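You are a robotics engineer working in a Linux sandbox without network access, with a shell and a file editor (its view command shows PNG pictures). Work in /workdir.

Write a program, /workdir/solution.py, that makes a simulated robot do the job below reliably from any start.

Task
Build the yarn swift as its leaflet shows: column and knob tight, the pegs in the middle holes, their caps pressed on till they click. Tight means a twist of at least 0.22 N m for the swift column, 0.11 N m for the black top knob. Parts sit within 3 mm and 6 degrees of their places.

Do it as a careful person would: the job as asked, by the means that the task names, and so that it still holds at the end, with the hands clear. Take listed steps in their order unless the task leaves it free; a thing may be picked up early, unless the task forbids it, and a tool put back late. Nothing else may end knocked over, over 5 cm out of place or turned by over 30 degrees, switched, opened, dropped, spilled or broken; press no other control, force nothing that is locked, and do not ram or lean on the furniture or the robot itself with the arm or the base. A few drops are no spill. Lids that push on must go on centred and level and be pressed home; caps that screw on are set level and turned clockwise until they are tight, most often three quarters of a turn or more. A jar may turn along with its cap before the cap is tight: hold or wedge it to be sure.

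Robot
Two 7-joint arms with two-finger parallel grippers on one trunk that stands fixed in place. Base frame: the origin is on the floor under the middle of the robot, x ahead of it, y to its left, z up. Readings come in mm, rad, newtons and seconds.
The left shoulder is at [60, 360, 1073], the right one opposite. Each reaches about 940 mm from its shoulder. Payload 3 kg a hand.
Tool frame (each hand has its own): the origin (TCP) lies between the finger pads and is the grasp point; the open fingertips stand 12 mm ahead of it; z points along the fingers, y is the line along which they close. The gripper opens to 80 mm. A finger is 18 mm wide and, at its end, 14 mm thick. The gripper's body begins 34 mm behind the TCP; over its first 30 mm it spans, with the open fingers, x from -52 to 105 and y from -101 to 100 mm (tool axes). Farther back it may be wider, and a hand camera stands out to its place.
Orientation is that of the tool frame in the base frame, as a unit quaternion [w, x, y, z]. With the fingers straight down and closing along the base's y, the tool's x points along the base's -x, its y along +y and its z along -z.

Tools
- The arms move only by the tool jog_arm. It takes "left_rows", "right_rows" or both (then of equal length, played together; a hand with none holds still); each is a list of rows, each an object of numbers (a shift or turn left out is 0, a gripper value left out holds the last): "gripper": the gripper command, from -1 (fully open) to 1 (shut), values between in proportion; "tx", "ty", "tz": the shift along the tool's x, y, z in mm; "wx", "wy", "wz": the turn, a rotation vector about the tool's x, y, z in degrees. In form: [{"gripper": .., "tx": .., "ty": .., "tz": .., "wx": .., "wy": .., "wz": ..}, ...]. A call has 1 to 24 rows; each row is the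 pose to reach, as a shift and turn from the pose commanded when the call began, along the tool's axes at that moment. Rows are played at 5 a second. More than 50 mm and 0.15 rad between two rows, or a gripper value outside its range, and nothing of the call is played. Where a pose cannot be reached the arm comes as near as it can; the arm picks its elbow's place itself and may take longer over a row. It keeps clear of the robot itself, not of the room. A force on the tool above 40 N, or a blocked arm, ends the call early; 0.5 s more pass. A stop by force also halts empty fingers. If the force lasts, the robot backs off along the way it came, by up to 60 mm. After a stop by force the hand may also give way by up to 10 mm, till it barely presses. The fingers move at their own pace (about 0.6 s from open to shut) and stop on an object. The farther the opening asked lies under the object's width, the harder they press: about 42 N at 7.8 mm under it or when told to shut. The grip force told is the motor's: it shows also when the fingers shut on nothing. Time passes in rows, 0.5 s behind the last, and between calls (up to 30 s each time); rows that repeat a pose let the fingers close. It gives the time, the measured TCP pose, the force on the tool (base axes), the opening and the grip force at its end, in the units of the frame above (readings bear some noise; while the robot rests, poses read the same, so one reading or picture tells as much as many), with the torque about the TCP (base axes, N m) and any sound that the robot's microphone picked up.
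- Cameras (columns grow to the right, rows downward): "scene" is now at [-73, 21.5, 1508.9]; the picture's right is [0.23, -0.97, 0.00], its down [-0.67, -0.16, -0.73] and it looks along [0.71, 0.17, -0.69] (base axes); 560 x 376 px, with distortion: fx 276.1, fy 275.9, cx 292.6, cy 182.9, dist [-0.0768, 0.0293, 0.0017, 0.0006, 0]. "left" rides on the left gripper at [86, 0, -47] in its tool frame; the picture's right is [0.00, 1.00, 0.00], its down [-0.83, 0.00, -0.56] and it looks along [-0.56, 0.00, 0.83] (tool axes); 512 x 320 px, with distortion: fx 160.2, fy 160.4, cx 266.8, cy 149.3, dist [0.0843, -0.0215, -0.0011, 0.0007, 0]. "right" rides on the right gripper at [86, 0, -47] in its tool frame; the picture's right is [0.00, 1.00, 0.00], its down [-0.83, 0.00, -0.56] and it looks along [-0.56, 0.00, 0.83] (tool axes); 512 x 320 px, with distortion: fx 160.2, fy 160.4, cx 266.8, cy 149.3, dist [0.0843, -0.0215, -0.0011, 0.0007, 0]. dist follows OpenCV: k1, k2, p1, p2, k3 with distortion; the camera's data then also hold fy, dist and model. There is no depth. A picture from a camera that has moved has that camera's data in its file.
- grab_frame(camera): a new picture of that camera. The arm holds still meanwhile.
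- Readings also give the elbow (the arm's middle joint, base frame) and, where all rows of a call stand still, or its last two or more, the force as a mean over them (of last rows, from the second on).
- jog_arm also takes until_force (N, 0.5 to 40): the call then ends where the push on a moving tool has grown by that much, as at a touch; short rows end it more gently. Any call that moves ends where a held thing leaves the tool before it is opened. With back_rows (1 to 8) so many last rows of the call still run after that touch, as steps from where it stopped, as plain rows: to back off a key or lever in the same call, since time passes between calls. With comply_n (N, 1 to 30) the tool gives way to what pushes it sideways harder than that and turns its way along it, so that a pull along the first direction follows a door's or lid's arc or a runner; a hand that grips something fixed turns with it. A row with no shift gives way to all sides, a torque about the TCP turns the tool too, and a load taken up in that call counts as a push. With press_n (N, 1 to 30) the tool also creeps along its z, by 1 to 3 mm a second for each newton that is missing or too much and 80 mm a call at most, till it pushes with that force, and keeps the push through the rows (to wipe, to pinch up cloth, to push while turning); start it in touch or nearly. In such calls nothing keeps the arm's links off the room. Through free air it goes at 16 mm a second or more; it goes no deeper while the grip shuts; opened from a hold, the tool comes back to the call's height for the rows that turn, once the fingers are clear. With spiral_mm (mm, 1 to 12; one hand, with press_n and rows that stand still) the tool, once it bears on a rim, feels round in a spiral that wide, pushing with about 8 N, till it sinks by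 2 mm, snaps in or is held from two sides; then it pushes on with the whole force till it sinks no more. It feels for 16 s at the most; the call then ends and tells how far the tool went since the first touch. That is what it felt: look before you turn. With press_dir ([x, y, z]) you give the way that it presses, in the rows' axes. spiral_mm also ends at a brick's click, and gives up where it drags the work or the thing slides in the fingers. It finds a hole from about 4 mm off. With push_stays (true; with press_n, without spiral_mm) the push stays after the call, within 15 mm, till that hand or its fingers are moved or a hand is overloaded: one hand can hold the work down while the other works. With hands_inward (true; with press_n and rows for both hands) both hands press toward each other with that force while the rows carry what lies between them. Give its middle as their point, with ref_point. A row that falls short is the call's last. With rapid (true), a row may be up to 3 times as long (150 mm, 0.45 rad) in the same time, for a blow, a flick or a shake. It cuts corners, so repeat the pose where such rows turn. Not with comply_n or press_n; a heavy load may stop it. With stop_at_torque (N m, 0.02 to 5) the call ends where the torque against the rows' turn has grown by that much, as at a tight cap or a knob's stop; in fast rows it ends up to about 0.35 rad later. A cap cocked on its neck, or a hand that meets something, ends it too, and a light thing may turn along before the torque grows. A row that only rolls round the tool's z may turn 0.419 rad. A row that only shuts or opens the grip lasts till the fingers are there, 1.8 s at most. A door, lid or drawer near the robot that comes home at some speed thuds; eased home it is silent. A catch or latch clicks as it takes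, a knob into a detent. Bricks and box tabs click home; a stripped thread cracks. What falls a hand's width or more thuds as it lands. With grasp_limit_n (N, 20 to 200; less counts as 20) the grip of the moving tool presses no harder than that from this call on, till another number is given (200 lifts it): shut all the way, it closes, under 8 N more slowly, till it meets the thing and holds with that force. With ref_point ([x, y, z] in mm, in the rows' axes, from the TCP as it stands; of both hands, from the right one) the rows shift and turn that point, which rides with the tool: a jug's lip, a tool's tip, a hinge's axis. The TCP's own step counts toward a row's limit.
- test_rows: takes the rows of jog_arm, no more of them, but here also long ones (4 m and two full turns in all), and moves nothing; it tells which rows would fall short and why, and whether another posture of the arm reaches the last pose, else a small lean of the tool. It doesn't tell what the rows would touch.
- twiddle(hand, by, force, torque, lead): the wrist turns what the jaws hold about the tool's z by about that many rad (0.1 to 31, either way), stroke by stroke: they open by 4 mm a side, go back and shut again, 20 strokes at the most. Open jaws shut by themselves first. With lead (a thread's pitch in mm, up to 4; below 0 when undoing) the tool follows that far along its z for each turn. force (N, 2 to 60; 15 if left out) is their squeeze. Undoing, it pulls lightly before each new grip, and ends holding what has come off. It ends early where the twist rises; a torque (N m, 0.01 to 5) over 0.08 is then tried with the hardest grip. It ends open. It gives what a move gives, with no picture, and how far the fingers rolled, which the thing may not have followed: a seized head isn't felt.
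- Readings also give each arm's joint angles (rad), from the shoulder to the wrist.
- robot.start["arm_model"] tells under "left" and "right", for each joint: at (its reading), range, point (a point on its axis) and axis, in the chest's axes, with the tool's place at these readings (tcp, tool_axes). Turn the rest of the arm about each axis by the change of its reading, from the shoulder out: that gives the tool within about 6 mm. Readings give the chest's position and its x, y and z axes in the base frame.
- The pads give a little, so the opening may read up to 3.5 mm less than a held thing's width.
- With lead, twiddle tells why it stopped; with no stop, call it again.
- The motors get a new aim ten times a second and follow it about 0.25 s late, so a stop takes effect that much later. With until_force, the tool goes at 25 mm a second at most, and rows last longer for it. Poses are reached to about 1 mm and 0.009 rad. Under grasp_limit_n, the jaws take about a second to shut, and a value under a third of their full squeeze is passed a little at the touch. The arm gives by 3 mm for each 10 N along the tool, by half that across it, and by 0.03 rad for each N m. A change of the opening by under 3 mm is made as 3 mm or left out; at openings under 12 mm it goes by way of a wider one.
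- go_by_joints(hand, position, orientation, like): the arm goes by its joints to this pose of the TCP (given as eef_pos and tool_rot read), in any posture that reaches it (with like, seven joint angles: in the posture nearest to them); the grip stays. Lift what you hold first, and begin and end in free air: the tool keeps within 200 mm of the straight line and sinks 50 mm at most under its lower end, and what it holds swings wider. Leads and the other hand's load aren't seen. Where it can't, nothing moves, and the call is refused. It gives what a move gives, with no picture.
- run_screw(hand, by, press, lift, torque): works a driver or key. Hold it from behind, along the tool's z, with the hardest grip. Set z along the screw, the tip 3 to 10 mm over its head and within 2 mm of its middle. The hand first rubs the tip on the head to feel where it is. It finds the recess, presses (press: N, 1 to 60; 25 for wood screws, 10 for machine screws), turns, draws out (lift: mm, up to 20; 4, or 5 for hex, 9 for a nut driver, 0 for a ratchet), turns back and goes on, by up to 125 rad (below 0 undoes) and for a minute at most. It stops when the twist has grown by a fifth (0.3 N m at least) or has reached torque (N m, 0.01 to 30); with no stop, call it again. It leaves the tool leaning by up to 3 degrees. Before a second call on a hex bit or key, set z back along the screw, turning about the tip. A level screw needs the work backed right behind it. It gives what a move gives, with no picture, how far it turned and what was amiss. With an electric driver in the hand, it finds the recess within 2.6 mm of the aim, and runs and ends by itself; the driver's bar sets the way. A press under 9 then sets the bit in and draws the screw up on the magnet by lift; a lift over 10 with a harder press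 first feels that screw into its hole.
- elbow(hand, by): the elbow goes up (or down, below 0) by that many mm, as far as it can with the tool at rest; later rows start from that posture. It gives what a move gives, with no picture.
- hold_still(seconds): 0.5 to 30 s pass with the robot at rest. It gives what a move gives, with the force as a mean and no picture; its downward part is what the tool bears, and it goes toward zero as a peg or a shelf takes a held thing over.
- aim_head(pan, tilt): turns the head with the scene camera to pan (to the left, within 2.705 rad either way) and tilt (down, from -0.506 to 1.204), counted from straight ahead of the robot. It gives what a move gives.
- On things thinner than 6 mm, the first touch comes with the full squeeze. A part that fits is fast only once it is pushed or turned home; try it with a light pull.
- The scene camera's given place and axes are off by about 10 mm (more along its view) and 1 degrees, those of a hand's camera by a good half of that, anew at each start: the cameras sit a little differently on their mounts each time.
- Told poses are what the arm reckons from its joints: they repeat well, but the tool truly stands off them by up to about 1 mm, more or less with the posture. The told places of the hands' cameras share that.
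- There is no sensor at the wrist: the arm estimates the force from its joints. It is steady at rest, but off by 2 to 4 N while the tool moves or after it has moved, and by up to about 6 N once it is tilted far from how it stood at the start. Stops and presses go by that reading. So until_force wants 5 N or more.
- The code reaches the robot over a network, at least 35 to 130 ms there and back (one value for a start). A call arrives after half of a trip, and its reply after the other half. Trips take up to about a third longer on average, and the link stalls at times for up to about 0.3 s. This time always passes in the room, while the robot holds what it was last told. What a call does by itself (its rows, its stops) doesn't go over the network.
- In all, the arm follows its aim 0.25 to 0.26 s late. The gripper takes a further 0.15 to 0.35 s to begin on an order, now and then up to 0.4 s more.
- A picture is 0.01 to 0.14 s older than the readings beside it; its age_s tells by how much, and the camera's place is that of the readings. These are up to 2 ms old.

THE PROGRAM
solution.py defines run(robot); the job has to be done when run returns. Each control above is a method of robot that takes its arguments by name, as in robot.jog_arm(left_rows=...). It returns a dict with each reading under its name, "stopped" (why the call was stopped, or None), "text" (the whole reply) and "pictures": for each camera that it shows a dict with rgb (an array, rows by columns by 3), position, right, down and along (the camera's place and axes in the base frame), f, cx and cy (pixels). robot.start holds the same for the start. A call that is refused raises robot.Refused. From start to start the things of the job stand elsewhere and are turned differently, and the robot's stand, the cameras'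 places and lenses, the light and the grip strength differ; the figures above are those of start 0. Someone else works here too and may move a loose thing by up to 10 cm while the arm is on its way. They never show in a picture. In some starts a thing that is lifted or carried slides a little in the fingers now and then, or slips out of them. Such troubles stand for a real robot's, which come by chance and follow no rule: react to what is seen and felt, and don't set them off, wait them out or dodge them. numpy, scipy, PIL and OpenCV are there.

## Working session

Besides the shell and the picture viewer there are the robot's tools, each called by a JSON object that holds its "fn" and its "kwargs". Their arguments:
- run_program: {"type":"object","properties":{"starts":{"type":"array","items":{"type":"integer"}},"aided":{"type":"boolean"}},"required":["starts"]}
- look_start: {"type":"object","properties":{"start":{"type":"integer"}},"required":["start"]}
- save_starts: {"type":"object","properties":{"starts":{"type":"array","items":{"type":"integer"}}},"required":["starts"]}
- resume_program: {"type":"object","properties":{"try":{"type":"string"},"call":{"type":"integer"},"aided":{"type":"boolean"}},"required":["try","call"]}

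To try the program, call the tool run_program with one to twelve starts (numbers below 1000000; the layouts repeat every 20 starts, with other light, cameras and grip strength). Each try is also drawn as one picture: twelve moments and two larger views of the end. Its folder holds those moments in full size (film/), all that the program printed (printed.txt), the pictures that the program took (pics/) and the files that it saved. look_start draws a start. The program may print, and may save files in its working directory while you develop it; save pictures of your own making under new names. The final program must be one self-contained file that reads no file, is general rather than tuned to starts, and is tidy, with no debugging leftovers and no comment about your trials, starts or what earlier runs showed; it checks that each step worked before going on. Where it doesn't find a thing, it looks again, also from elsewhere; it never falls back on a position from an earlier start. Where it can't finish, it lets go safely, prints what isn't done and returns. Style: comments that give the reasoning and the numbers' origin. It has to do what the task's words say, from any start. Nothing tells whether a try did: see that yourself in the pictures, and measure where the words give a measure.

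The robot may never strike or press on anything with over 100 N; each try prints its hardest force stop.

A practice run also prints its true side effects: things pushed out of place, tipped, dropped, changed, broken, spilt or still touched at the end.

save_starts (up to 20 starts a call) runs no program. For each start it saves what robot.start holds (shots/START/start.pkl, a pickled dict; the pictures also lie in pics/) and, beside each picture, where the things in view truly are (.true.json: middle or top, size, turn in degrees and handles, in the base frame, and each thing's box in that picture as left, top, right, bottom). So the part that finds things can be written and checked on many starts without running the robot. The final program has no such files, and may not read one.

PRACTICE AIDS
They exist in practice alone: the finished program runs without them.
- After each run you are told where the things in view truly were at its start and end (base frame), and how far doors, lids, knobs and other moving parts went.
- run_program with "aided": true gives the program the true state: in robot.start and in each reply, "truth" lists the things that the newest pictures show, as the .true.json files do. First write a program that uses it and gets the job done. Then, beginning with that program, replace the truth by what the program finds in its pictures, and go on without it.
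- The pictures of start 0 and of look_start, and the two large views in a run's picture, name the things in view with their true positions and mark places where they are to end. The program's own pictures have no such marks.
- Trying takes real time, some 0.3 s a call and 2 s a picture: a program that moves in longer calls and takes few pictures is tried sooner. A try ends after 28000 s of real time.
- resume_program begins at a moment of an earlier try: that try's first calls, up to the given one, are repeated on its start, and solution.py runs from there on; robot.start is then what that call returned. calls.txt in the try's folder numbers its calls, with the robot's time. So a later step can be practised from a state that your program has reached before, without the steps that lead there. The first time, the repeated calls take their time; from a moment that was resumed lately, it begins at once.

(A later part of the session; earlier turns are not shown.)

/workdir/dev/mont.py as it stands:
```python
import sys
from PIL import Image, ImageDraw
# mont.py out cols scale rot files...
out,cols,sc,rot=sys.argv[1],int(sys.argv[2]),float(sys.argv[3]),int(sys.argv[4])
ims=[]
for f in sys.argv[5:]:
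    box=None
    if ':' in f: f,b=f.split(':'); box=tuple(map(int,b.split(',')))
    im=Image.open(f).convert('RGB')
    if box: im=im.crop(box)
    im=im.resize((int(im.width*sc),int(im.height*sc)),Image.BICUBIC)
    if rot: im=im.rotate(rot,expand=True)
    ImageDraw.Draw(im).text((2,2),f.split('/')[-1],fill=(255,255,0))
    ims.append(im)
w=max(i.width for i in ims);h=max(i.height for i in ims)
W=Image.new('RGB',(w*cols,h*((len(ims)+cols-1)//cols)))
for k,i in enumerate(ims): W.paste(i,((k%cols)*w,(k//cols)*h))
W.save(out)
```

```bash
cd /workdir && cat src/i_plan.py; cat dev/t_plan.py dev/pl.sh dev/t_dbg.py
```

```text
# ---------------------------------------------------------------------------- planning

# The leaflet's steps, with each part's seats in the studded foot's frame.  The heights follow
# from the parts: feet 22, column 40, ring 6, arms 20; the knob stops on the spindle's shoulder.
QUARTERS = [k * math.pi / 2 for k in range(4)]
SEATS = {STUDDED_FOOT: [flat(0, 0, 0, 0)], CROSS_FOOT: [flat(0, 0, math.pi / 2, 0)],
         COLUMN: [flat(0, 0, 0, 22)], RING: [flat(0, 0, 0, 62)], PALE_ARM: [flat(0, 0, 0, 68)],
         DARK_ARM: [flat(0, 0, math.pi / 2, 68)], WASHER: [flat(0, 0, 0, 88)],
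         KNOB: [flat(0, 0, 0, 93)],
         PEG: [flat(*PEG_CIRCLE * heading(a)[:2], a, 76) for a in QUARTERS],
         CAP: [flat(*PEG_CIRCLE * heading(a)[:2], a, 148) for a in QUARTERS]}
ORDER = list(SEATS)
YAWS = np.arange(24) * 15 * DEG
TURNS = np.array([flat(0, 0, yaw, 0) for yaw in YAWS])
SLIDE_OPENING = 64.0
SPOTS = box_points(range(30, 360, 20), range(30, 650, 20), [0])


@functools.cache
def grips(kind):
    """Upright tool poses that hold a part fit for mounting, in the part's frame."""
    return TURNS[::12 if kind.is_bar else 1] @ tool_pose((0, 0, kind.grip_height), 0)


def leaning_grip(kind, tilt, stretch):
    """A grip on a round part by a hand that leans, to reach farther or to clear something.  The
    part stays 4.5 inside the pads' edges; with `stretch` it is as far out as that allows."""
    c, s = math.cos(tilt), abs(math.sin(tilt))
    height = max(kind.grip_height, 12 * c + 9 * s + 0.5)
    top = max(high[2] for low, high, _ in kind.shape.solids if high[0] - low[0] > kind.grip_width - 1)
    # These count outward from the fingertip's lowest corner.
    middle, least = 9 * c - 12 * s, 4.5 * (1 - s)
    most = min(18 * c - 4.5, (top - 4 - (height - 12 * c - 9 * s)) * c / (s + 1e-6))
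    out = max(least, most if stretch else min(middle, most))
    return tool_pose(((out - middle) * (1 if tilt > 0 else -1), 0, height), 0, tilt)


@functools.cache
def moving_grips(kind):
    """Ways to take a part just to move it: (how, tool poses in its frame, their costs)."""
    if not kind.is_bar:
        tilts = (0, -8, -13, -18, -23, -30, -37, 10, 18, 25, 31, 37, 43, 47, 51)
        styles = [(leaning_grip(kind, tilt * DEG, stretch), abs(tilt) + 25 * stretch)
                  for tilt in tilts for stretch in (False, True)]
        turns = np.array([flat(0, 0, yaw, 0) for yaw in np.arange(0, 360, 3) * DEG])
        return [("carry", *zip(*[(turns @ grip, cost) for grip, cost in styles]))]
    # Where the fingers or the palm have no room beside a bar, the tips on its top slide it.
    reach = kind.size[0] / 2 - SLIDE_OPENING / 2 - 16
    slides = [(tool_pose((x, (12 * math.sin(tilt) - 9 * math.cos(tilt)) * bool(tilt),
                          kind.size[2] + 1 + 12 * math.cos(tilt) + 9 * abs(math.sin(tilt))),
                         math.pi / 2, tilt), 60 + abs(x) + abs(tilt) / DEG)
              for x in np.linspace(-reach, reach, 5) for tilt in (0, -15 * DEG, 15 * DEG)]
    return [("carry", [TURNS[::12] @ tool_pose((0, 0, 13), 0)], [0]),
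            ("slide", *zip(*[(TURNS[::12] @ grip, cost) for grip, cost in slides]))]


@functools.cache
def ground(kind, margin, height=0.0):
    """Points of a part's underside, widened by a margin."""
    points = footprint(kind, 10.0)
    return points * (1 + 2 * margin / np.array([*kind.size[:2], 1])) + height * UP


def on_bench(bench, poses, points):
    spread = (inv(bench.frame) @ poses)[:, :2] @ np.insert(points, 3, 1, axis=1).T
    return (spread.min((1, 2)) > 0) & (spread[:, 1].max(1) < TABLE_WIDTH)


@dataclass
class Move:
    hand: Hand
    thing: Thing
    target: Thing        # the same part where it is to go
    opening: float
    start: np.ndarray    # the tool's pose at either end
    end: np.ndarray
    how: str             # "mount", "carry" or "slide"

    def way(self):
        """Poses of the part wherever the move has it down on the bench."""
        start, end = self.thing.pose, self.target.pose
        turn = wrap(yaw_of(end) - yaw_of(start))
        return np.array([pose(start[:3, 3] + f * (end - start)[:3, 3], rot(UP * f * turn) @ start[:3, :3])
                         for f in np.linspace(0, 1, 18 if self.how == "slide" else 2)])


class Plan:
    """Decides what to do next.  The bench is crowded and partly beyond an upright hand's reach,
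    so it looks ahead to each part's turn; a part that couldn't be mounted from where it lies
    is first moved to where it can."""

    def __init__(self, bench, hands, fixed, loose, seats):
        self.bench, self.hands, self.fixed, self.loose, self.seats = bench, hands, fixed, loose, seats
        self.gap = 8 + 3 * bench.margin    # how much wider than a part the fingers open
        self.slack = 2 * bench.margin
        self.known = {}                    # mounting moves by what stands on the bench

    def after(self, move):
        plan = copy.copy(self)
        plan.loose = [thing for thing in self.loose if thing is not move.thing]
        if move.how == "mount":
            plan.fixed = self.fixed + [move.target]
            plan.seats = [seat for seat in self.seats if seat is not move.target]
        else:
            plan.loose.append(move.target)
        return plan

    def things_at(self, kind):
        """What else stands there at a kind's turn; of pegs and caps, any may be the last."""
        step, many = ORDER.index(kind), len(SEATS[kind]) > 1
        return (self.fixed + [seat for seat in self.seats if ORDER.index(seat.kind) < step + many]
                + [thing for thing in self.loose if ORDER.index(thing.kind) > step - many])

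    def best(self, room, hand, poses, opening, cost=0.0):
        """The clear pose among a round of turns that is farthest from blocked ones, or None."""
        good = room.clear(hand, poses, opening, self.slack)
        if not good.any():
            return None
        blocked = sum(~np.roll(good, k) / abs(k) for k in (-2, -1, 1, 2))
        cost = cost + blocked + 0.2 * np.abs(hand.posture(poses).roll)
        return poses[np.argmin(np.where(good, cost, np.inf))]

    def placings(self, seat, room):
        """For each hand that can work at a seat, the tool's pose there."""
        kind = seat.kind
        if kind.is_bar:
            wings = ground(kind, 6, 1)
            if room.riding(seat.pose[None], wings[np.abs(wings[:, 0]) > 34], 1)[0] < 0:
                return {}
        poses = raised(seat.pose, 14 if kind in (CROSS_FOOT, DARK_ARM) else 3) @ grips(kind)
        # The camera judges sideways offsets best, and along the arms the fingers can feel.
        askew = 4 * np.abs(TURNS[:, 1, 0]) if kind in (PEG, CAP) else 0.0
        ends = {hand: self.best(room, hand, poses, kind.grip_width + self.gap, askew)
                for hand in self.hands}
        return {hand: end for hand, end in ends.items() if end is not None}

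    def in_the_way(self, kind, poses, margin):
        """Where a part would lie on the ground of feet that are laid before its turn."""
        feet = [seat for seat in self.seats if seat.kind in ORDER[:min(2, ORDER.index(kind))]]
        return Room(self.bench, feet).riding(poses, ground(kind, margin, 1), 1) < 0

    def mounts(self, kind, things):
        """Moves that mount as many parts of a kind as possible, each on a seat of its own."""
        room, opening = Room(self.bench, self.things_at(kind)), kind.grip_width + self.gap
        seats = [(seat, self.placings(seat, room)) for seat in self.seats if seat.kind is kind]
        covered = self.in_the_way(kind, np.array([thing.pose for thing in things]), 5)
        options = []
        for thing, is_covered in zip(things, covered):
            starts = {hand: self.best(room, hand, thing.pose @ grips(kind), opening)
                      for hand in self.hands if not is_covered}
            options.append([[Move(hand, thing, seat, opening, starts[hand], end, "mount")
                             for hand, end in ends.items() if starts.get(hand) is not None]
                            for seat, ends in seats])
        return max(([row[k][0] for row, k in zip(options, order) if row[k]]
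                    for order in itertools.permutations(range(len(seats)), len(things))), key=len)

    def ready(self):
        """The mounting moves that will be possible as things lie now."""
        moves = []
        for kind in ORDER:
            things = [thing for thing in self.loose if thing.kind is kind]
            key = frozenset([*self.things_at(kind), *things, len(things)])
            if things and key not in self.known:
                self.known[key] = self.mounts(kind, things)
            moves += self.known[key] if things else []
        return moves

    def waiting(self):
        ready = {move.thing for move in self.ready()}
        return sorted((thing for thing in self.loose if thing not in ready),
                      key=lambda thing: ORDER.index(thing.kind))

    def holds(self, thing, room):
        """The best ways for each hand to move a thing: (hand, tool pose, opening, how, cost)."""
        found = []
        for hand, (how, styles, costs) in itertools.product(self.hands, moving_grips(thing.kind)):
            opening = SLIDE_OPENING if how == "slide" else thing.kind.grip_width + self.gap
            poses = thing.pose @ np.array(styles)
            good = room.clear(hand, poses.reshape(-1, 4, 4), opening, self.slack).reshape(len(poses), -1)
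            near = sum(~np.roll(good, k, 1) / abs(k) for k in range(-5, 6) if k and not thing.kind.is_bar)
            cost = np.where(good, np.array(costs)[:, None] + 5 * near, np.inf).ravel()
            found += [(hand, poses.reshape(-1, 4, 4)[k], opening, how, cost[k])
                      for k in np.argsort(cost)[:3 if how == "slide" else 1] if cost[k] < np.inf]
        return found

    def spot_costs(self, thing, poses, room):
        """How bad each place is for a thing: far, cramped, in the way or useless at its turn."""
        kind = thing.kind
        cost = np.linalg.norm(poses[:, :3, 3] - thing.place, axis=1) / 4
        for margin, penalty in ((5, np.inf), (14, 60), (24, 30)):
            points, live = ground(kind, margin, 1), np.isfinite(cost)
            cost[live] += np.where((room.riding(poses[live], points, 1) < 0)
                                   | ~on_bench(self.bench, poses[live], points), penalty, 0)
        live = np.isfinite(cost)
        later = Room(self.bench, [other for other in self.things_at(kind) if other is not thing])
        taken = [move.target for move in self.ready() if move.thing is not thing]
        seats = [seat for seat in self.seats if seat.kind is kind and seat not in taken]
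        tools = (poses[live, None] @ grips(kind)).reshape(-1, 4, 4)
        ways = sum((later.clear(hand, tools, kind.grip_width + self.gap + 4, 15.0)
                    for hand in {hand for seat in seats for hand in self.placings(seat, later)}),
                   np.zeros(len(tools))).reshape(-1, len(grips(kind))).mean(1)
        cost[live] += (np.where(ways > 0, 150 * np.maximum(0.3 - ways, 0), 500)
                       + 700 * self.in_the_way(kind, poses[live], 12))
        return cost

    def relays(self, thing, spacing):
        """Moves of a thing to free places that lie that far apart, the most promising first."""
        kind = thing.kind
        room = Room(self.bench, [other for other in self.fixed + self.loose if other is not thing])
        holds = self.holds(thing, room)
        if not holds:
            return
        places = apply(self.bench.frame, SPOTS).repeat(len(YAWS), 0)
        turns = np.tile(wrap(YAWS), len(SPOTS))

        def on_the_way(chosen, share):
            poses = np.tile(np.eye(4), (len(places[chosen]), 1, 1))
            poses[:, :3, :3] = Rotation.from_rotvec(np.outer(share * turns[chosen], UP)).as_matrix()
            poses = poses @ pose(rotation=thing.pose[:3, :3])
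            poses[:, :3, 3] = thing.place + share * (places[chosen] - thing.place)
            return poses

        poses = on_the_way(slice(None), 1.0)
        alike = poses.reshape(len(SPOTS), -1, 4, 4)[:, :12 if kind.is_bar else 1]
        cost = self.spot_costs(thing, alike.reshape(-1, 4, 4), room).reshape(len(SPOTS), -1)
        cost = np.tile(cost, len(YAWS) // cost.shape[1]).ravel()
        costs = []
        for hand, start, opening, how, extra in holds:
            grip, sliding = inv(thing.pose) @ start, how == "slide"
            good = np.isfinite(cost) & (np.abs(turns) < (1.6 if sliding else 4))
            good[good] = room.clear(hand, poses[good] @ grip, opening, 10.0)
            for share in np.arange(0.06, 1, 0.06) if sliding else ():
                way = on_the_way(good, share)
                good[good] = (room.clear(hand, way @ grip, opening, self.slack)
                              & (room.riding(way, ground(kind, 0, 1), 0) > 0))
            costs.append(np.where(good, cost + extra + (10 + 30 * sliding) * np.abs(turns), np.inf))
        costs = np.array(costs)
        while np.isfinite(costs.min()):
            k, place = np.unravel_index(costs.argmin(), costs.shape)
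            hand, start, opening, how, _ = holds[k]
            yield Move(hand, thing, Thing(kind, poses[place]), opening, start,
                       poses[place] @ inv(thing.pose) @ start, how)
            costs[:, np.linalg.norm(places - places[place], axis=1) < spacing] = np.inf

    def allows(self, move, thing):
        """Whether a move can be made with that thing standing by."""
        room, way = Room(self.bench, [thing]), move.way()
        return (room.clear(move.hand, way @ inv(way[0]) @ move.start, move.opening, self.slack).all()
                and room.riding(way, ground(move.thing.kind, 4, 1), 0).min() > 0)

    def improves(self, move, by=1):
        return len(self.after(move).waiting()) <= len(self.waiting()) - by

    def remedy(self, thing):
        """Moves of a thing, one or else two, after which fewer parts wait."""
        for move in itertools.islice(self.relays(thing, 50), 3):
            if self.improves(move):
                return [move]
        for move in itertools.islice(self.relays(thing, 80), 3):
            plan = self.after(move)
            for second in itertools.islice(plan.relays(move.target, 50), 1):
                if len(plan.after(second).waiting()) < len(self.waiting()):
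                    return [move, second]
        return []

    def without(self, things):
        plan = copy.copy(self)
        plan.loose = [thing for thing in self.loose if thing not in things]
        return plan

    def ways_for(self, thing):
        """The moves that make a thing ready: none if it is, None if there are none."""
        return [] if thing not in self.waiting() else self.remedy(thing) or None

    def make_room(self, thing):
        """A move of one of the parts that keep a thing waiting.  They are found by taking all
        others off in thought and putting back each one that still leaves a way."""
        blockers = sorted((t for t in self.loose if t is not thing and t.kind is not PEG),
                          key=lambda other: -apart(other.pose, thing.pose))
        moves = self.without(blockers).ways_for(thing)
        for other in list(blockers) if moves is not None else ():
            plan = self.without([t for t in blockers if t is not other])
            if (all(self.allows(move, other) for move in moves)
                    and plan.serves(moves, thing)) or (again := plan.ways_for(thing)) is not None:
                moves = moves if plan.serves(moves, thing) and all(self.allows(move, other) for move in moves) else again
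                blockers.remove(other)
        for other in blockers[::-1] if moves is not None else ():
            rest = [t for t in blockers if t is not other]
            for move in itertools.islice(self.relays(other, 45), 25):
                if (all(self.allows(later, move.target) for later in moves)
                        and self.after(move).without(rest).serves(moves, thing)
                        and self.improves(move, 0)):
                    return move
        return None

    def serves(self, moves, thing):
        """Whether a thing is ready after these moves of it."""
        plan = functools.reduce(Plan.after, moves, self)
        return (moves[-1].target if moves else thing) not in plan.waiting()

    def next_move(self):
        waiting = self.waiting()
        due = min(ORDER.index(thing.kind) for thing in self.loose)
        mount = next((move for move in self.ready() if move.thing.kind is ORDER[due]), None)
        hops = []
        for thing in waiting:
            moves = self.remedy(thing) if thing.kind is not PEG else []
            if len(moves) == 1:
                return moves[0]
            hops.append(moves)
        # The others may go on waiting, as the bench empties, unless this step builds over them.
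        rooms = [Room(self.bench, self.fixed + more) for more in ([], [mount.target] if mount else [])]
        for thing, moves in zip(waiting, hops):
            if mount is None or (self.holds(thing, rooms[0]) and not self.holds(thing, rooms[1])):
                move = moves[0] if moves else self.make_room(thing)
                if move:
                    return move
        return mount

    def rehearse(self, most):
        """The moves to the end, if it takes no more than that many besides mounting."""
        plan, moves = self, []
        while plan.loose:
            move = plan.next_move()
            if move is None or sum(m.how != "mount" for m in moves + [move]) > most:
                return None
            moves.append(move)
            plan = plan.after(move)
        return moves


def seats_at(site):
    return [Thing(kind, site @ seat) for kind in ORDER for seat in SEATS[kind]]


def choose_site(bench, hands, fixed, loose):
    """Where to build: the place from which the job can be rehearsed in the fewest moves."""
    foot = next(thing for thing in loose if thing.kind is STUDDED_FOOT)
    sites = np.array([foot.pose] + [bench.frame @ flat(x, y, yaw * DEG, 0) for x in range(105, 250, 15)
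                                    for y in range(200, 540, 20) for yaw in range(0, 180, 15)])
    pegs = [thing for thing in loose if thing.kind is PEG]
    room = Room(bench, fixed + pegs)
    feet = [apply(SEATS[kind][0], ground(kind, 8, 1)) for kind in (STUDDED_FOOT, CROSS_FOOT)]
    arms = np.vstack([apply(SEATS[kind][0], ground(kind, 10)) for kind in (PALE_ARM, DARK_ARM)])
    sites = sites[on_bench(bench, sites, np.vstack(feet))
                  & (room.riding(sites, np.vstack([*feet, arms]), 1) > 0)]

    def reach(hand, places):
        return hand.posture(np.array([tool_pose(m[:3, 3], 0) for m in places])).slack

    # Each peg needs a hand that reaches both it and a hole.
    can = sum((reach(hand, [raised(peg.pose, 57) for peg in pegs]) > 4)[:, None, None]
              & np.array([reach(hand, sites @ raised(seat, 57)) > 8 for seat in SEATS[PEG]])
              for hand in hands)
    matched = np.any([can[range(4), order].all(0) for order in itertools.permutations(range(4))], 0)
    sites = sites[matched & (reach(hands[0], sites) > 30)]
    # A first, rough count of the parts that would be built over.
    cost = np.linalg.norm(sites[:, :3, 3] - foot.place, axis=1) / 1000
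    for thing in loose:
        step = ORDER.index(thing.kind)
        if thing.kind not in (STUDDED_FOOT, PEG):
            over = np.vstack([*feet[:step], *[arms * (1, 1, 0) + UP] * (step > 5)])
            cost += (Room(bench, [thing]).riding(sites, over, 1) < 0) * (1 + thing.kind.is_bar)
    plans = []
    for site in sites[np.argsort(cost)]:
        if len(plans) < 30 and all(apart(site, other) > 35 or abs(yaw_of(inv(other) @ site)) > 0.4
                                   for other, _ in plans):
            plans.append((site, Plan(bench, hands, fixed, loose, seats_at(site))))
    best, most = None, 12
    for count, (site, plan) in enumerate(sorted(plans, key=lambda item: len(item[1].waiting()))):
        if best is not None and (len(plan.waiting()) > most or count > 5):
            break
        moves = plan.rehearse(most)
        if moves:
            best, most = site, len(moves) - len(loose) - 1
    return best
from t_sv import *
from t_b2 import O
import os
class R0:
    def __init__(s,d): s.start=d
def layout(s):
    f=f'lay{s%20}.pkl'
    if not os.path.exists(f):
        d=glob.glob(f'/workdir/runs/*_start{120+s%20}')[-1]; L=pickle.load(open(d+'/log.pkl','rb')); o=O[s%20]; fr=flat(*o[:2],o[2]*DEG)
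        T=[t for t in true_things(*[x[2].get('truth') for x in L[::-1]]) if (inv(fr)@t.pose)[1,3]<680]
        pickle.dump((fr,[(t.kind.name,t.pose) for t in T],{k:v for k,v in L[0][2].items() if k!='pictures'}),open(f,'wb'))
    fr,T,st=pickle.load(open(f,'rb')); T=[Thing(K[n],p) for n,p in T]
    P=np.array([t.place for t in T if t.kind is PEG])
    return Bench(fr,leaflet_on(fr,13*DEG),2.0),[Hand(R0(st),h) for h in HANDS],[rack_of(T)],T
def show(B,m):
    f=lambda p:'%d,%d'%tuple((inv(B.frame)@p)[:2,3])
    if m.how=='mount': return m.hand.name[0].upper()
    return '[%s %s %s t%d %s>%s]'%(m.hand.name[0],m.how,m.thing.kind.name[:5],round(180-tilt_of(m.start)/DEG),f(m.thing.pose),f(m.target.pose))
CL={'orange':(230,120,30),'pale':(240,220,150),'brown':(120,60,40),'white':(255,255,255),'black':(0,0,0),'brass':(200,170,0),'green':(0,170,0),None:(220,220,220)}
def picture(B,things,site=None,moves=(),k=.55):
    im=np.full((int(560*k),int(720*k),3),110,np.uint8); P=lambda p:tuple(((np.array([695,510])-apply(inv(B.frame),p)[[1,0]])*k).astype(int).tolist())
    cv2.rectangle(im,P(apply(B.frame,(0,0,0))),P(apply(B.frame,(500,670,0))),(150,150,150),-1)
    def dr(t,th):
        l,w,_=t.kind.size
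        if t.kind.is_bar or t.kind is LEAFLET:
            c=np.array([P(apply(t.pose,(a*l/2,b*w/2,0))) for a,b in((1,1),(1,-1),(-1,-1),(-1,1))]); cv2.fillConvexPoly(im,c,CL[t.kind.colour]) if th<0 else cv2.polylines(im,[c],True,CL[t.kind.colour],1)
        else: cv2.circle(im,P(t.place),int(w/2*k),CL[t.kind.colour],th)
    for t in [B.leaflet]+things: dr(t,-1)
    if site is not None:
        for t in seats_at(site):
            if t.kind.is_bar: dr(t,1)
    for m in moves:
        if m.how!='mount': dr(m.target,1); cv2.line(im,P(m.thing.place),P(m.target.place),(255,0,0) if m.hand.name=='left' else (0,0,255),1)
    return im
if __name__=='__main__':
  for s in map(int,sys.argv[1:]):
    B,hands,fixed,T=layout(s); t0=time.time(); site=choose_site(B,hands,fixed,T); t1=time.time()-t0; moves=[]
    if site is None: print(s,len(T),'NO SITE %.0fs'%t1,flush=True)
    else:
        moves=Plan(B,hands,fixed,T,seats_at(site)).rehearse(20); r=inv(B.frame)@site
        print(s,'%.0fs'%t1,'site %d,%d,%d'%(*r[:2,3],round(yaw_of(r)/DEG)),''.join(show(B,m) for m in moves),flush=True)
    im=picture(B,fixed+T,site,moves); cv2.putText(im,str(s),(5,20),0,.6,(255,255,0),2); cv2.imwrite(f'/workdir/view/p{s:02d}.png',im[...,::-1])
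export OMP_NUM_THREADS=1; (timeout 560 python3 t_plan.py 0 2 4 6 8 10 12 14 16 18 > /tmp/a.txt 2>&1 &  timeout 560 python3 t_plan.py 1 3 5 7 9 11 13 15 17 19 > /tmp/b.txt 2>&1; wait); cat /tmp/a.txt /tmp/b.txt | sort -n | sed 's/ carry / /g; s/ t0 / /g'; python3 mont.py /workdir/view/a.png 5 1 0 ../view/p[01]?.png
from t_plan import *
import sol
ims=[]
for s in map(int,sys.argv[1:]):
    B,hands,fixed,T=layout(s); n=[0]
    def reh(self,most):
        plan,moves=self,[]; t0=time.time()
        while plan.loose and len(moves)<30:
            m=plan.next_move()
            if m is None: break
            moves.append(m); plan=plan.after(m)
        site=self.seats[0].pose; r=inv(B.frame)@site
        print(s,'%.0fs'%(time.time()-t0),'site %d,%d,%d'%(*r[:2,3],round(yaw_of(r)/DEG)),''.join(show(B,m) for m in moves),'STUCK',[t.kind.name[:5]+'%d,%d'%tuple((inv(B.frame)@t.pose)[:2,3]) for t in plan.waiting()],flush=True)
        ims.append(picture(B,fixed+T,site,moves)); raise StopIteration
    sol.Plan.rehearse=reh
    try: choose_site(B,hands,fixed,T); print(s,'no candidates')
    except StopIteration: pass
save('a.png',ims,4)
```

```bash
cd /workdir/dev && sh build.sh && cat build.sh rec.py xlib.py vt.py x2.py t_sv.py && cat ../solution.py
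```

```text
cd /workdir; cat src/*.py > dev/sol.py
# recording wrapper around the robot (dev only)
import pickle,time,builtins
class Rec:
    def __init__(s,robot):
        s._r=robot; s.start=robot.start; s.last=robot.start; s.log=[('start','scene',dict(robot.start),None)]; s.Refused=robot.Refused; s.n=0; s.truth={}
    def __getattr__(s,n):
        def f(**k):
            d=getattr(s._r,n)(**k); s.n+=1
            if n=='grab_frame': s.log.append((s.n,k['camera'],dict(d),{a:b for a,b in s.last.items() if a!='pictures'})); s.truth=d.get('truth')
            else: s.last=d
            return d
        return f
    def save(s): pickle.dump(s.log,open('log.pkl','wb'))
import numpy as np, pickle, os
from scipy.spatial.transform import Rotation as Rot
def q2R(q): return Rot.from_quat([q[1],q[2],q[3],q[0]]).as_matrix()
def R2q(R):
    q=Rot.from_matrix(R).as_quat(); return [float(q[3]),float(q[0]),float(q[1]),float(q[2])]
def Rz(a): return Rot.from_euler('z',a,degrees=True).as_matrix()
DOWN=np.diag([-1.,1,-1])
def ori(yaw=0,tilt=0,az=0):
    ax=np.array([np.sin(np.radians(az)),-np.cos(np.radians(az)),0])
    return Rot.from_rotvec(ax*np.radians(tilt)).as_matrix()@Rz(yaw)@DOWN
class X:
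    def __init__(s,robot):
        s.r=robot; s.last=robot.start; s.log=[]
    def up(s,d):
        if 'left_eef_pos' in d: s.last=d
        return d
    def pose(s,h): return np.array(s.last[h+'_eef_pos'],float),q2R(s.last[h+'_tool_rot'])
    def move(s,h,p,R=None,g=None,step=45,**kw):
        for _ in range(4):
            p0,R0=s.pose(h)
            if R is None: R=R0
            t=R0.T@(np.array(p,float)-p0); w=Rot.from_matrix(R0.T@R).as_rotvec()
            n=int(max(np.ceil(np.linalg.norm(t)/step),np.ceil(np.linalg.norm(w)/0.14),1))
            rows=[]
            for i in range(1,min(n,24)+1):
                f=i/n; r=dict(zip(('tx','ty','tz','wx','wy','wz'),map(float,[*(t*f),*np.degrees(w*f)])))
                if g is not None: r['gripper']=g
                rows.append(r)
            d=s.up(s.r.jog_arm(**{h+'_rows':rows},**kw))
            if n<=24 or d['stopped']: break
        return d
    def grip(s,h,g,**kw):
        return s.up(s.r.jog_arm(**{h+'_rows':[{'gripper':g}]},**kw))
    def pic(s,c,tag=''):
        d=s.r.grab_frame(camera=c)
        s.log.append((tag,c,{k:v for k,v in d.items()},{k:v for k,v in s.last.items() if k not in('pictures',)}))
        return d
    def save(s,n='log.pkl'): pickle.dump(s.log,open(n,'wb'))
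SH={'left':np.array([60,360,1073.]),'right':np.array([60,-360,1073.])}
def split(R):
    z=R[:,2]; ax=np.cross([0,0,-1.],z); n=np.linalg.norm(ax); tau=ax/n*np.arctan2(n,-z[2]) if n>1e-9 else np.zeros(3)
    M=Rot.from_rotvec(-tau).as_matrix()@R
    return np.degrees(np.arctan2(-M[1,0],-M[0,0])),tau
def wind(h,p,yaw):
    az=np.degrees(np.arctan2(p[1]-SH[h][1],p[0]-60)); mid=az+(-45 if h=='left' else 45)
    return mid+(yaw-mid+180)%360-180
def go(s,h,p,R=None,g=None,step=45,hold=0,**kw):
    p0,R0=s.pose(h); R=R0 if R is None else R; p=np.array(p,float)
    y0,t0=split(R0); y1,t1=split(R); y0=wind(h,p0,y0); y1=wind(h,p,y1)
    n=int(max(np.ceil(np.linalg.norm(p-p0)/step),np.ceil((abs(np.radians(y1-y0))+np.linalg.norm(t1-t0))/0.14),1))
    W=[(p0+(p-p0)*f,Rot.from_rotvec(t0+(t1-t0)*f).as_matrix()@Rz(y0+(y1-y0)*f)@DOWN) for f in np.arange(1,n+1)/n]; W+=[W[-1]]*hold
    for k in range(0,len(W),20):
        rows=[]
        for q,Q in W[k:k+20]:
            r=dict(zip(('tx','ty','tz','wx','wy','wz'),map(float,[*(R0.T@(q-p0)),*np.degrees(Rot.from_matrix(R0.T@Q).as_rotvec())])))
            if g is not None: r['gripper']=g
            rows.append(r)
        d=s.up(s.r.jog_arm(**{h+'_rows':rows},**kw)); p0,R0=s.pose(h)
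        if d['stopped']: break
    return d
X.go=go
def say(s,h,tag,d=None):
    d=d or s.last; p,R=s.pose(h); y,t=split(R)
    known=('time_s','chest','head','left_','right_')
    extra=[l for l in d['text'].split('\n') if not l.startswith(known) and 'joints allow' not in l]
    print(f"[{s.r._n if hasattr(s.r,'_n') else ''}] {tag} t={d.get('time_s')} p={p} yaw={y:.2f} tau={np.degrees(t[:2]).round(2)} F={d.get(h+'_ft_force')} T={d.get(h+'_wrist_torque')} op={d.get(h+'_opening')} gf={d.get(h+'_grip_force')}",*extra)
X.say=say
def gw(w): return float(1-w/40)
def tru(s,h,*names):
    d=s.pic(h,names[0] if names else '')
    for t in d.get('truth',[]):
        if any(n in t['name'] for n in names): print('    T',t['name'],t['centre'],t['yaw'],t['tilt'],t['foot_top_z'],{k:v for k,v in t.items() if k not in('name','centre','yaw','tilt','foot_top_z','size','box')} or '')
    return d.get('truth')
X.tru=tru
import builtins,re
_f=[None]
def print(*a,**k):
    if _f[0] is None: _f[0]=open('out.txt','w')
    s=' '.join(map(str,a))
    for l in ('the commanded pose now lies on the row\'s line, as far along as the tool got','(the readings are from after the stop)','the commanded pose is now the measured one',' (left hand)',' (right hand)'): s=s.replace(l,'')
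    s=s.replace('the force on the tool changed by as much as was asked','TOUCH')
    _f[0].write(s+'\n'); _f[0].flush()
# vision test helpers
import sys,time,pickle
sys.path.insert(0,'/workdir/dev')
from sol import *
np.set_printoptions(precision=2,suppress=True,linewidth=170)
KN={'studded':STUDDED_FOOT,'cross':CROSS_FOOT,'white':RING,'brass':WASHER,'pale':PALE_ARM,'dark':DARK_ARM,'skein':PEG,'swift':COLUMN,'black':KNOB,'green':CAP}
class H:
    def __init__(s,name): s.name=name; s.mount=NOMINAL_MOUNT.copy()
    def read(s,d):
        h=s.name; q=d[h+'_tool_rot']; s.pose=pose(d[h+'_eef_pos'],Rotation.from_quat([*q[1:],q[0]]).as_matrix()); s.opening=d[h+'_opening']; return s
def load(f):
    Hs={h:H(h) for h in HANDS}; V=[]; S=[]
    for tag,c,d,last in pickle.load(open(f,'rb')):
        if tag=='start':
            S=[View(d['pictures']['scene'])]+[View(d['pictures'][h],Hs[h].read(d)) for h in HANDS]; S[0].truth=d.get('truth'); continue
        v=View(d['pictures'][c],None if c=='scene' else Hs[c].read(last)); v.tag=tag; v.truth=d.get('truth'); V.append(v)
    return Hs,S,V
def true_things(*truths):
    out=[]
    for T in truths:
        for t in T or []:
            k=KN.get(t['name'].split()[0])
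            if k is None: continue
            p=flat(*t['centre'][:2],t['yaw']*DEG,t['foot_top_z'][0])
            if not any(o.kind is k and apart(o.pose,p)<6 for o in out): out.append(Thing(k,p))
    return out
def rack_of(things):
    P=np.array([t.place for t in things if t.kind is PEG]); d=P[P[:,0].argmax()]-P[P[:,0].argmin()]
    return Thing(RACK,flat(*P.mean(0)[:2],math.atan2(d[1],d[0])))
def draw(v,things,scene=None,k=3,box=None):
    im=cv2.resize(v.rgb.clip(0,255).astype(np.uint8),None,fx=k,fy=k,interpolation=cv2.INTER_CUBIC)
    for t in things:
        o=Outline(v,t,scene or things)
        for p,n in zip(o.uv,o.normal):
            q=((p+.5)*k-.5).round().astype(int); im[q[1],q[0]]=(0,255,255)
            if k>4: cv2.circle(im,tuple(q.tolist()),1,(0,255,255),-1); r=(q+n*4).round().astype(int); cv2.circle(im,tuple(r.tolist()),0,(255,0,255),-1)
    return im
def save(name,ims,cols):
    h=max(i.shape[0] for i in ims); w=max(i.shape[1] for i in ims); W=np.zeros((h*-(-len(ims)//cols),w*cols,3),np.uint8)
    for k,i in enumerate(ims): W[k//cols*h:k//cols*h+i.shape[0],k%cols*w:k%cols*w+i.shape[1]]=i
    cv2.imwrite('/workdir/view/'+name,W[...,::-1])
FLAT=np.array([5,5,0,0,0,3*DEG])
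def mount_err(h): return np.r_[h.mount[:3,3]-NOMINAL_MOUNT[:3,3],rotvec(inv(NOMINAL_MOUNT)@h.mount)/DEG]
from xlib import *
from xlib import print
Z=np.array([0,0,1.])
class Y:
    def __init__(s,robot,h='left'):
        s.r=robot; s.x=X(robot); s.h=h; s.x.up(robot.hold_still(seconds=.5))
    def find(s,n,near=None):
        T=[t for t in s.x.pic(s.h,n)['truth'] if n in t['name']]
        if near is not None: T.sort(key=lambda t:np.linalg.norm(np.array(t['centre'][:2])-near[:2]))
        if T: print('   T',T[0]['name'],T[0]['centre'],T[0]['yaw'],T[0]['tilt'],T[0]['foot_top_z']); return T[0]
    def up(s,z=930): s.x.go(s.h,s.x.pose(s.h)[0]*[1,1,0]+z*Z)
    def pick(s,p,yaw,w,z=930):
        x,h=s.x,s.h
        s.up(z); x.go(h,[p[0],p[1],z],ori(yaw),g=gw(w+14)); x.go(h,np.array(p)+25*Z); x.pic(h,'pre'); x.go(h,p,step=12,hold=1); x.grip(h,1); x.say(h,'grip'); s.up(z)
    def put(s,p,yaw,w):
        x,h=s.x,s.h
        x.go(h,[p[0],p[1],x.pose(h)[0][2]],ori(yaw)); x.go(h,np.array(p)+10*Z); x.go(h,p,step=4,hold=1); s.rel(w)
    def rows(s,P,**kw):
        p0,R0=s.x.pose(s.h)
        return s.x.up(s.r.jog_arm(**{s.h+'_rows':[dict(zip(('tx','ty','tz'),map(float,R0.T@q))) for q in P]},**kw))
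    def insert(s,c,yaw,depth,tag,pre=2.5):
        x,h=s.x,s.h
        c=np.array(c,float); x.go(h,[c[0],c[1],x.pose(h)[0][2]],ori(yaw)); x.go(h,c+14*Z,hold=1); x.pic(h,'hover'); x.go(h,c+2*Z,step=6,hold=1); x.say(h,tag+' above')
        z0=x.pose(h)[0][2]; s.rows([-Z*k*(2+pre)/3 for k in(1,2,3,3)]); x.say(h,tag+' touch'); 
        for r in (1.0,1.7,2.5):
            if x.pose(h)[0][2]<z0-2-pre+0.9: break
            a=np.arange(1,11)*2*np.pi/8
            s.rows([r*np.array([np.cos(t),np.sin(t),0]) for t in a]+[0*Z,0*Z]); x.say(h,tag+' circle %.1f'%r)
        n=int(np.ceil((depth-pre)/2.5))
        if n>0: s.rows([-Z*k*(depth-pre)/n for k in list(range(1,n+1))+[n]],until_force=12); x.say(h,tag+' down')
    def base(s): return np.array(s.find('column')['centre'][:2],float)
    def rel(s,w): s.x.grip(s.h,gw(w+10)); s.x.go(s.h,s.x.pose(s.h)[0]+30*Z)
from vt import *
import glob
K={k.name:k for k in [*KN.values(),RACK]}
def get(s):
    d=glob.glob(f'/workdir/runs/*_start{s}')[-1]
    Hs,S,V=load(d+'/log.pkl'); fr,lf,mo,th=pickle.load(open(d+'/res.pkl','rb'))
    for n,h in Hs.items(): h.mount=mo[n]
    sc=V[0]; V=V[1:]
    B=Bench(fr,Thing(LEAFLET,lf),3.0)
    for v in V: v.remount(); v.balance(B)
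    T=true_things(*[v.truth for v in V[::-1]+[sc]])
    T=[t for t in T if (inv(fr)@t.pose)[1,3]<680]
    return Hs,S,sc,V,B,T
if __name__=='__main__':
    ims=[]
    for s in map(int,sys.argv[1:]):
        Hs,S,sc,V,B,T=get(s); p=[t for t in T if t.kind is PALE_ARM][0]
        near=nearest_views(V,p); print(s,support(near,p,[B.leaflet]+T),[round(apart(g.pose,p.pose)) for g in guesses(V,B,PALE_ARM,6)])
        for v in (V[0],V[3]):
            pts=apply(p.pose,np.array([[[x,0,20] for x in (-130,-100,-50,50,100,130)]],float)); uv,ok=v.project(pts); print('  ',v.sample(uv,v.tones)[0][ok[0]].round(2).tolist(), v.sample(uv)[0][ok[0]].mean(0))
        v=V[0]; ims+=[v.rgb.astype(np.uint8)[::-1,::-1],(np.dstack([v.likeness('pale'),v.likeness('white'),v.likeness('orange')])*255).astype(np.uint8)[::-1,::-1]]
    save('a.png',ims,4)
import sys,os,time,pickle,traceback
sys.path.insert(0,'/workdir/dev')
from vt import *
from rec import Rec
from xlib import print
K={k.name:k for k in [*KN.values(),RACK]}
def run(robot):
    r=Rec(robot); S=Survey(r); s=int(os.getcwd().split('start')[-1])%20
    fr,T,_=pickle.load(open(f'/workdir/dev/lay{s}.pkl','rb')); T=[Thing(K[n],p) for n,p in T]; T.append(rack_of(T))
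    S.bench=B=Bench(fr,leaflet_on(fr,13*DEG),0.0); S.things=T; h=S.hands[1]
    def tell(tag,t):
        h.look(); u=min([x for x in r.truth if x['name'].split()[0]==t.kind.name.split()[0]],key=lambda x:math.dist(x['centre'][:2],t.place[:2]),default=None)
        print(tag,h.pose[:3,3],'lag',h.pose[:3,3]-h.aim[:3,3],'F',h.force,'open',h.opening,h.stopped,u and (u['centre'],u['tilt']))
    try:
        for x in S.hands: x.move(parking(x))
        xy={5:(380,111),7:(420,96),9:(414,70),1:(384,89),2:(346,70)}[s]
        t=min(T,key=lambda t:np.linalg.norm((inv(fr)@t.pose)[:2,3]-xy)); room=S.room(t); drag=s in(5,7,1); C=[]
        for tilt in range(20,50,3):
            for a in range(-40,41,3):
                y=flat(*t.place[:2],h.bearing(t.place)+math.pi+a*DEG); c,sn=math.cos(tilt*DEG),math.sin(tilt*DEG)
                off={5:7,7:0,1:2}.get(s)
                C.append(y@(tool_pose((12*sn-9*c-off,0,t.kind.size[2]+12*c+9*sn+1),0,tilt*DEG) if drag else leaning_grip(t.kind,tilt*DEG,9)))
        C=np.array(C); w=0 if drag else t.kind.grip_width+10; ok=room.clear(h,C,w,1.0); sl=np.minimum(h.posture(C).slack,12)
        k=np.argmax(np.where(ok,sl+10*ok.reshape(10,-1).mean(1).repeat(27),-99)); m=C[k]; print(t.kind.name,t.place,ok.sum(),'tilt',180-tilt_of(m)/DEG,'slack',h.posture(m).slack)
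        if not ok.any(): return
        S.go(h,raised(m,25),S.room(),w); tell('hover',t); print(h.elbow,h.posture(h.pose).elbow)
        h.move(m,step=6); tell('at',t)
        back=-heading(yaw_and_lean(m)[0]+math.pi)
        if drag:
            m=raised(m,-3); h.play([m,m,m]); tell('pressed',t)
            for k in range(3):
                e=shifted(h.aim,20*back); h.play(h.between(h.aim,e,4)+[e]); tell('drag',t)
            h.move(raised(h.aim,25),step=10); tell('up',t)
        else:
            h.grip(); tell('grip',t); h.move(raised(h.aim,15),step=8); tell('up',t); h.move(shifted(h.aim,back*40+UP*30),step=15); tell('back',t)
    except Exception: print(traceback.format_exc())
    r.save()
```

```bash
cd /workdir/dev && sh pl.sh
```

```text
0 14s site 150,300,165 [l colum t8 284,344>270,350][l black t13 288,249>50,430][l slide studd 204,363>190,370][l slide cross t15 143,180>150,230][r green t31 301,76>130,30]LL[l green t47 330,189>30,30]LLL[l slide dark  220,625>190,570]LLLLLLLLRLL
1 14s site 150,340,0 [r colum t13 328,101>290,50][r black t25 278,269>210,50][r green t47 384,89>30,30]L[l slide cross t15 159,179>190,250]LRLL[l slide dark  185,625>190,570]LLRLLLLLLRL
2 72s site 180,400,165 [l cross 140,287>150,250][l colum t23 310,243>50,369][l brass 72,312>30,310][r black t47 346,70>90,30][r green t13 292,36>110,70][l green t8 212,178>190,189]LLLL[l slide dark  222,586>230,570][l dark  230,570>190,249][l slide pale  t15 188,639>170,570]LLLLLLLRLRLL
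3 24s site 195,320,135 [r colum t37 396,68>70,350][l brass 78,288>50,290][l black t8 315,283>30,470][r green 154,267>90,30][l slide cross t15 193,173>190,210]LLLLL[l slide dark  180,599>190,570]LLLLLLLLLRL
4 11s site 209,379,135 [l slide cross 158,226>69,329][l white t8 163,632>230,270][l green t13 326,205>270,190]L[l pale  200,524>170,510]LLLL[l slide dark  200,584>210,570]L[l brass t18 216,644>210,590]LLLLLLLLRL
6 7s site 120,380,135 [l brass 58,275>270,110][l green 52,353>30,190][l slide cross t15 186,171>210,210][r green t8 353,29>230,50]LL[l slide pale  200,525>170,510]LLLLLLLLLLLRLL
8 60s site 135,279,150 [r colum t37 426,97>350,70][l slide pale  t15 198,537>170,510][l brass 49,357>50,510][r green 73,259>90,50][r green 283,293>290,70][l studd 220,363>50,270][l slide cross t15 212,194>230,410][l cross 230,410>229,349]LLRLL[l slide dark  204,620>169,489]LLLLLLLLRLL
10 14s site 120,380,135 [l brass 126,450>90,230][r black t18 364,50>230,30][l green 257,334>270,350]L[l slide cross 151,182>230,250]LRLL[l slide dark  t15 210,598>230,570]LLRLLLLLLRLpl.sh: line 1:  5102 Killed                     timeout 560 python3 t_plan.py 1 3 5 7 9 11 13 15 17 19 > /tmp/b.txt 2>&1
```

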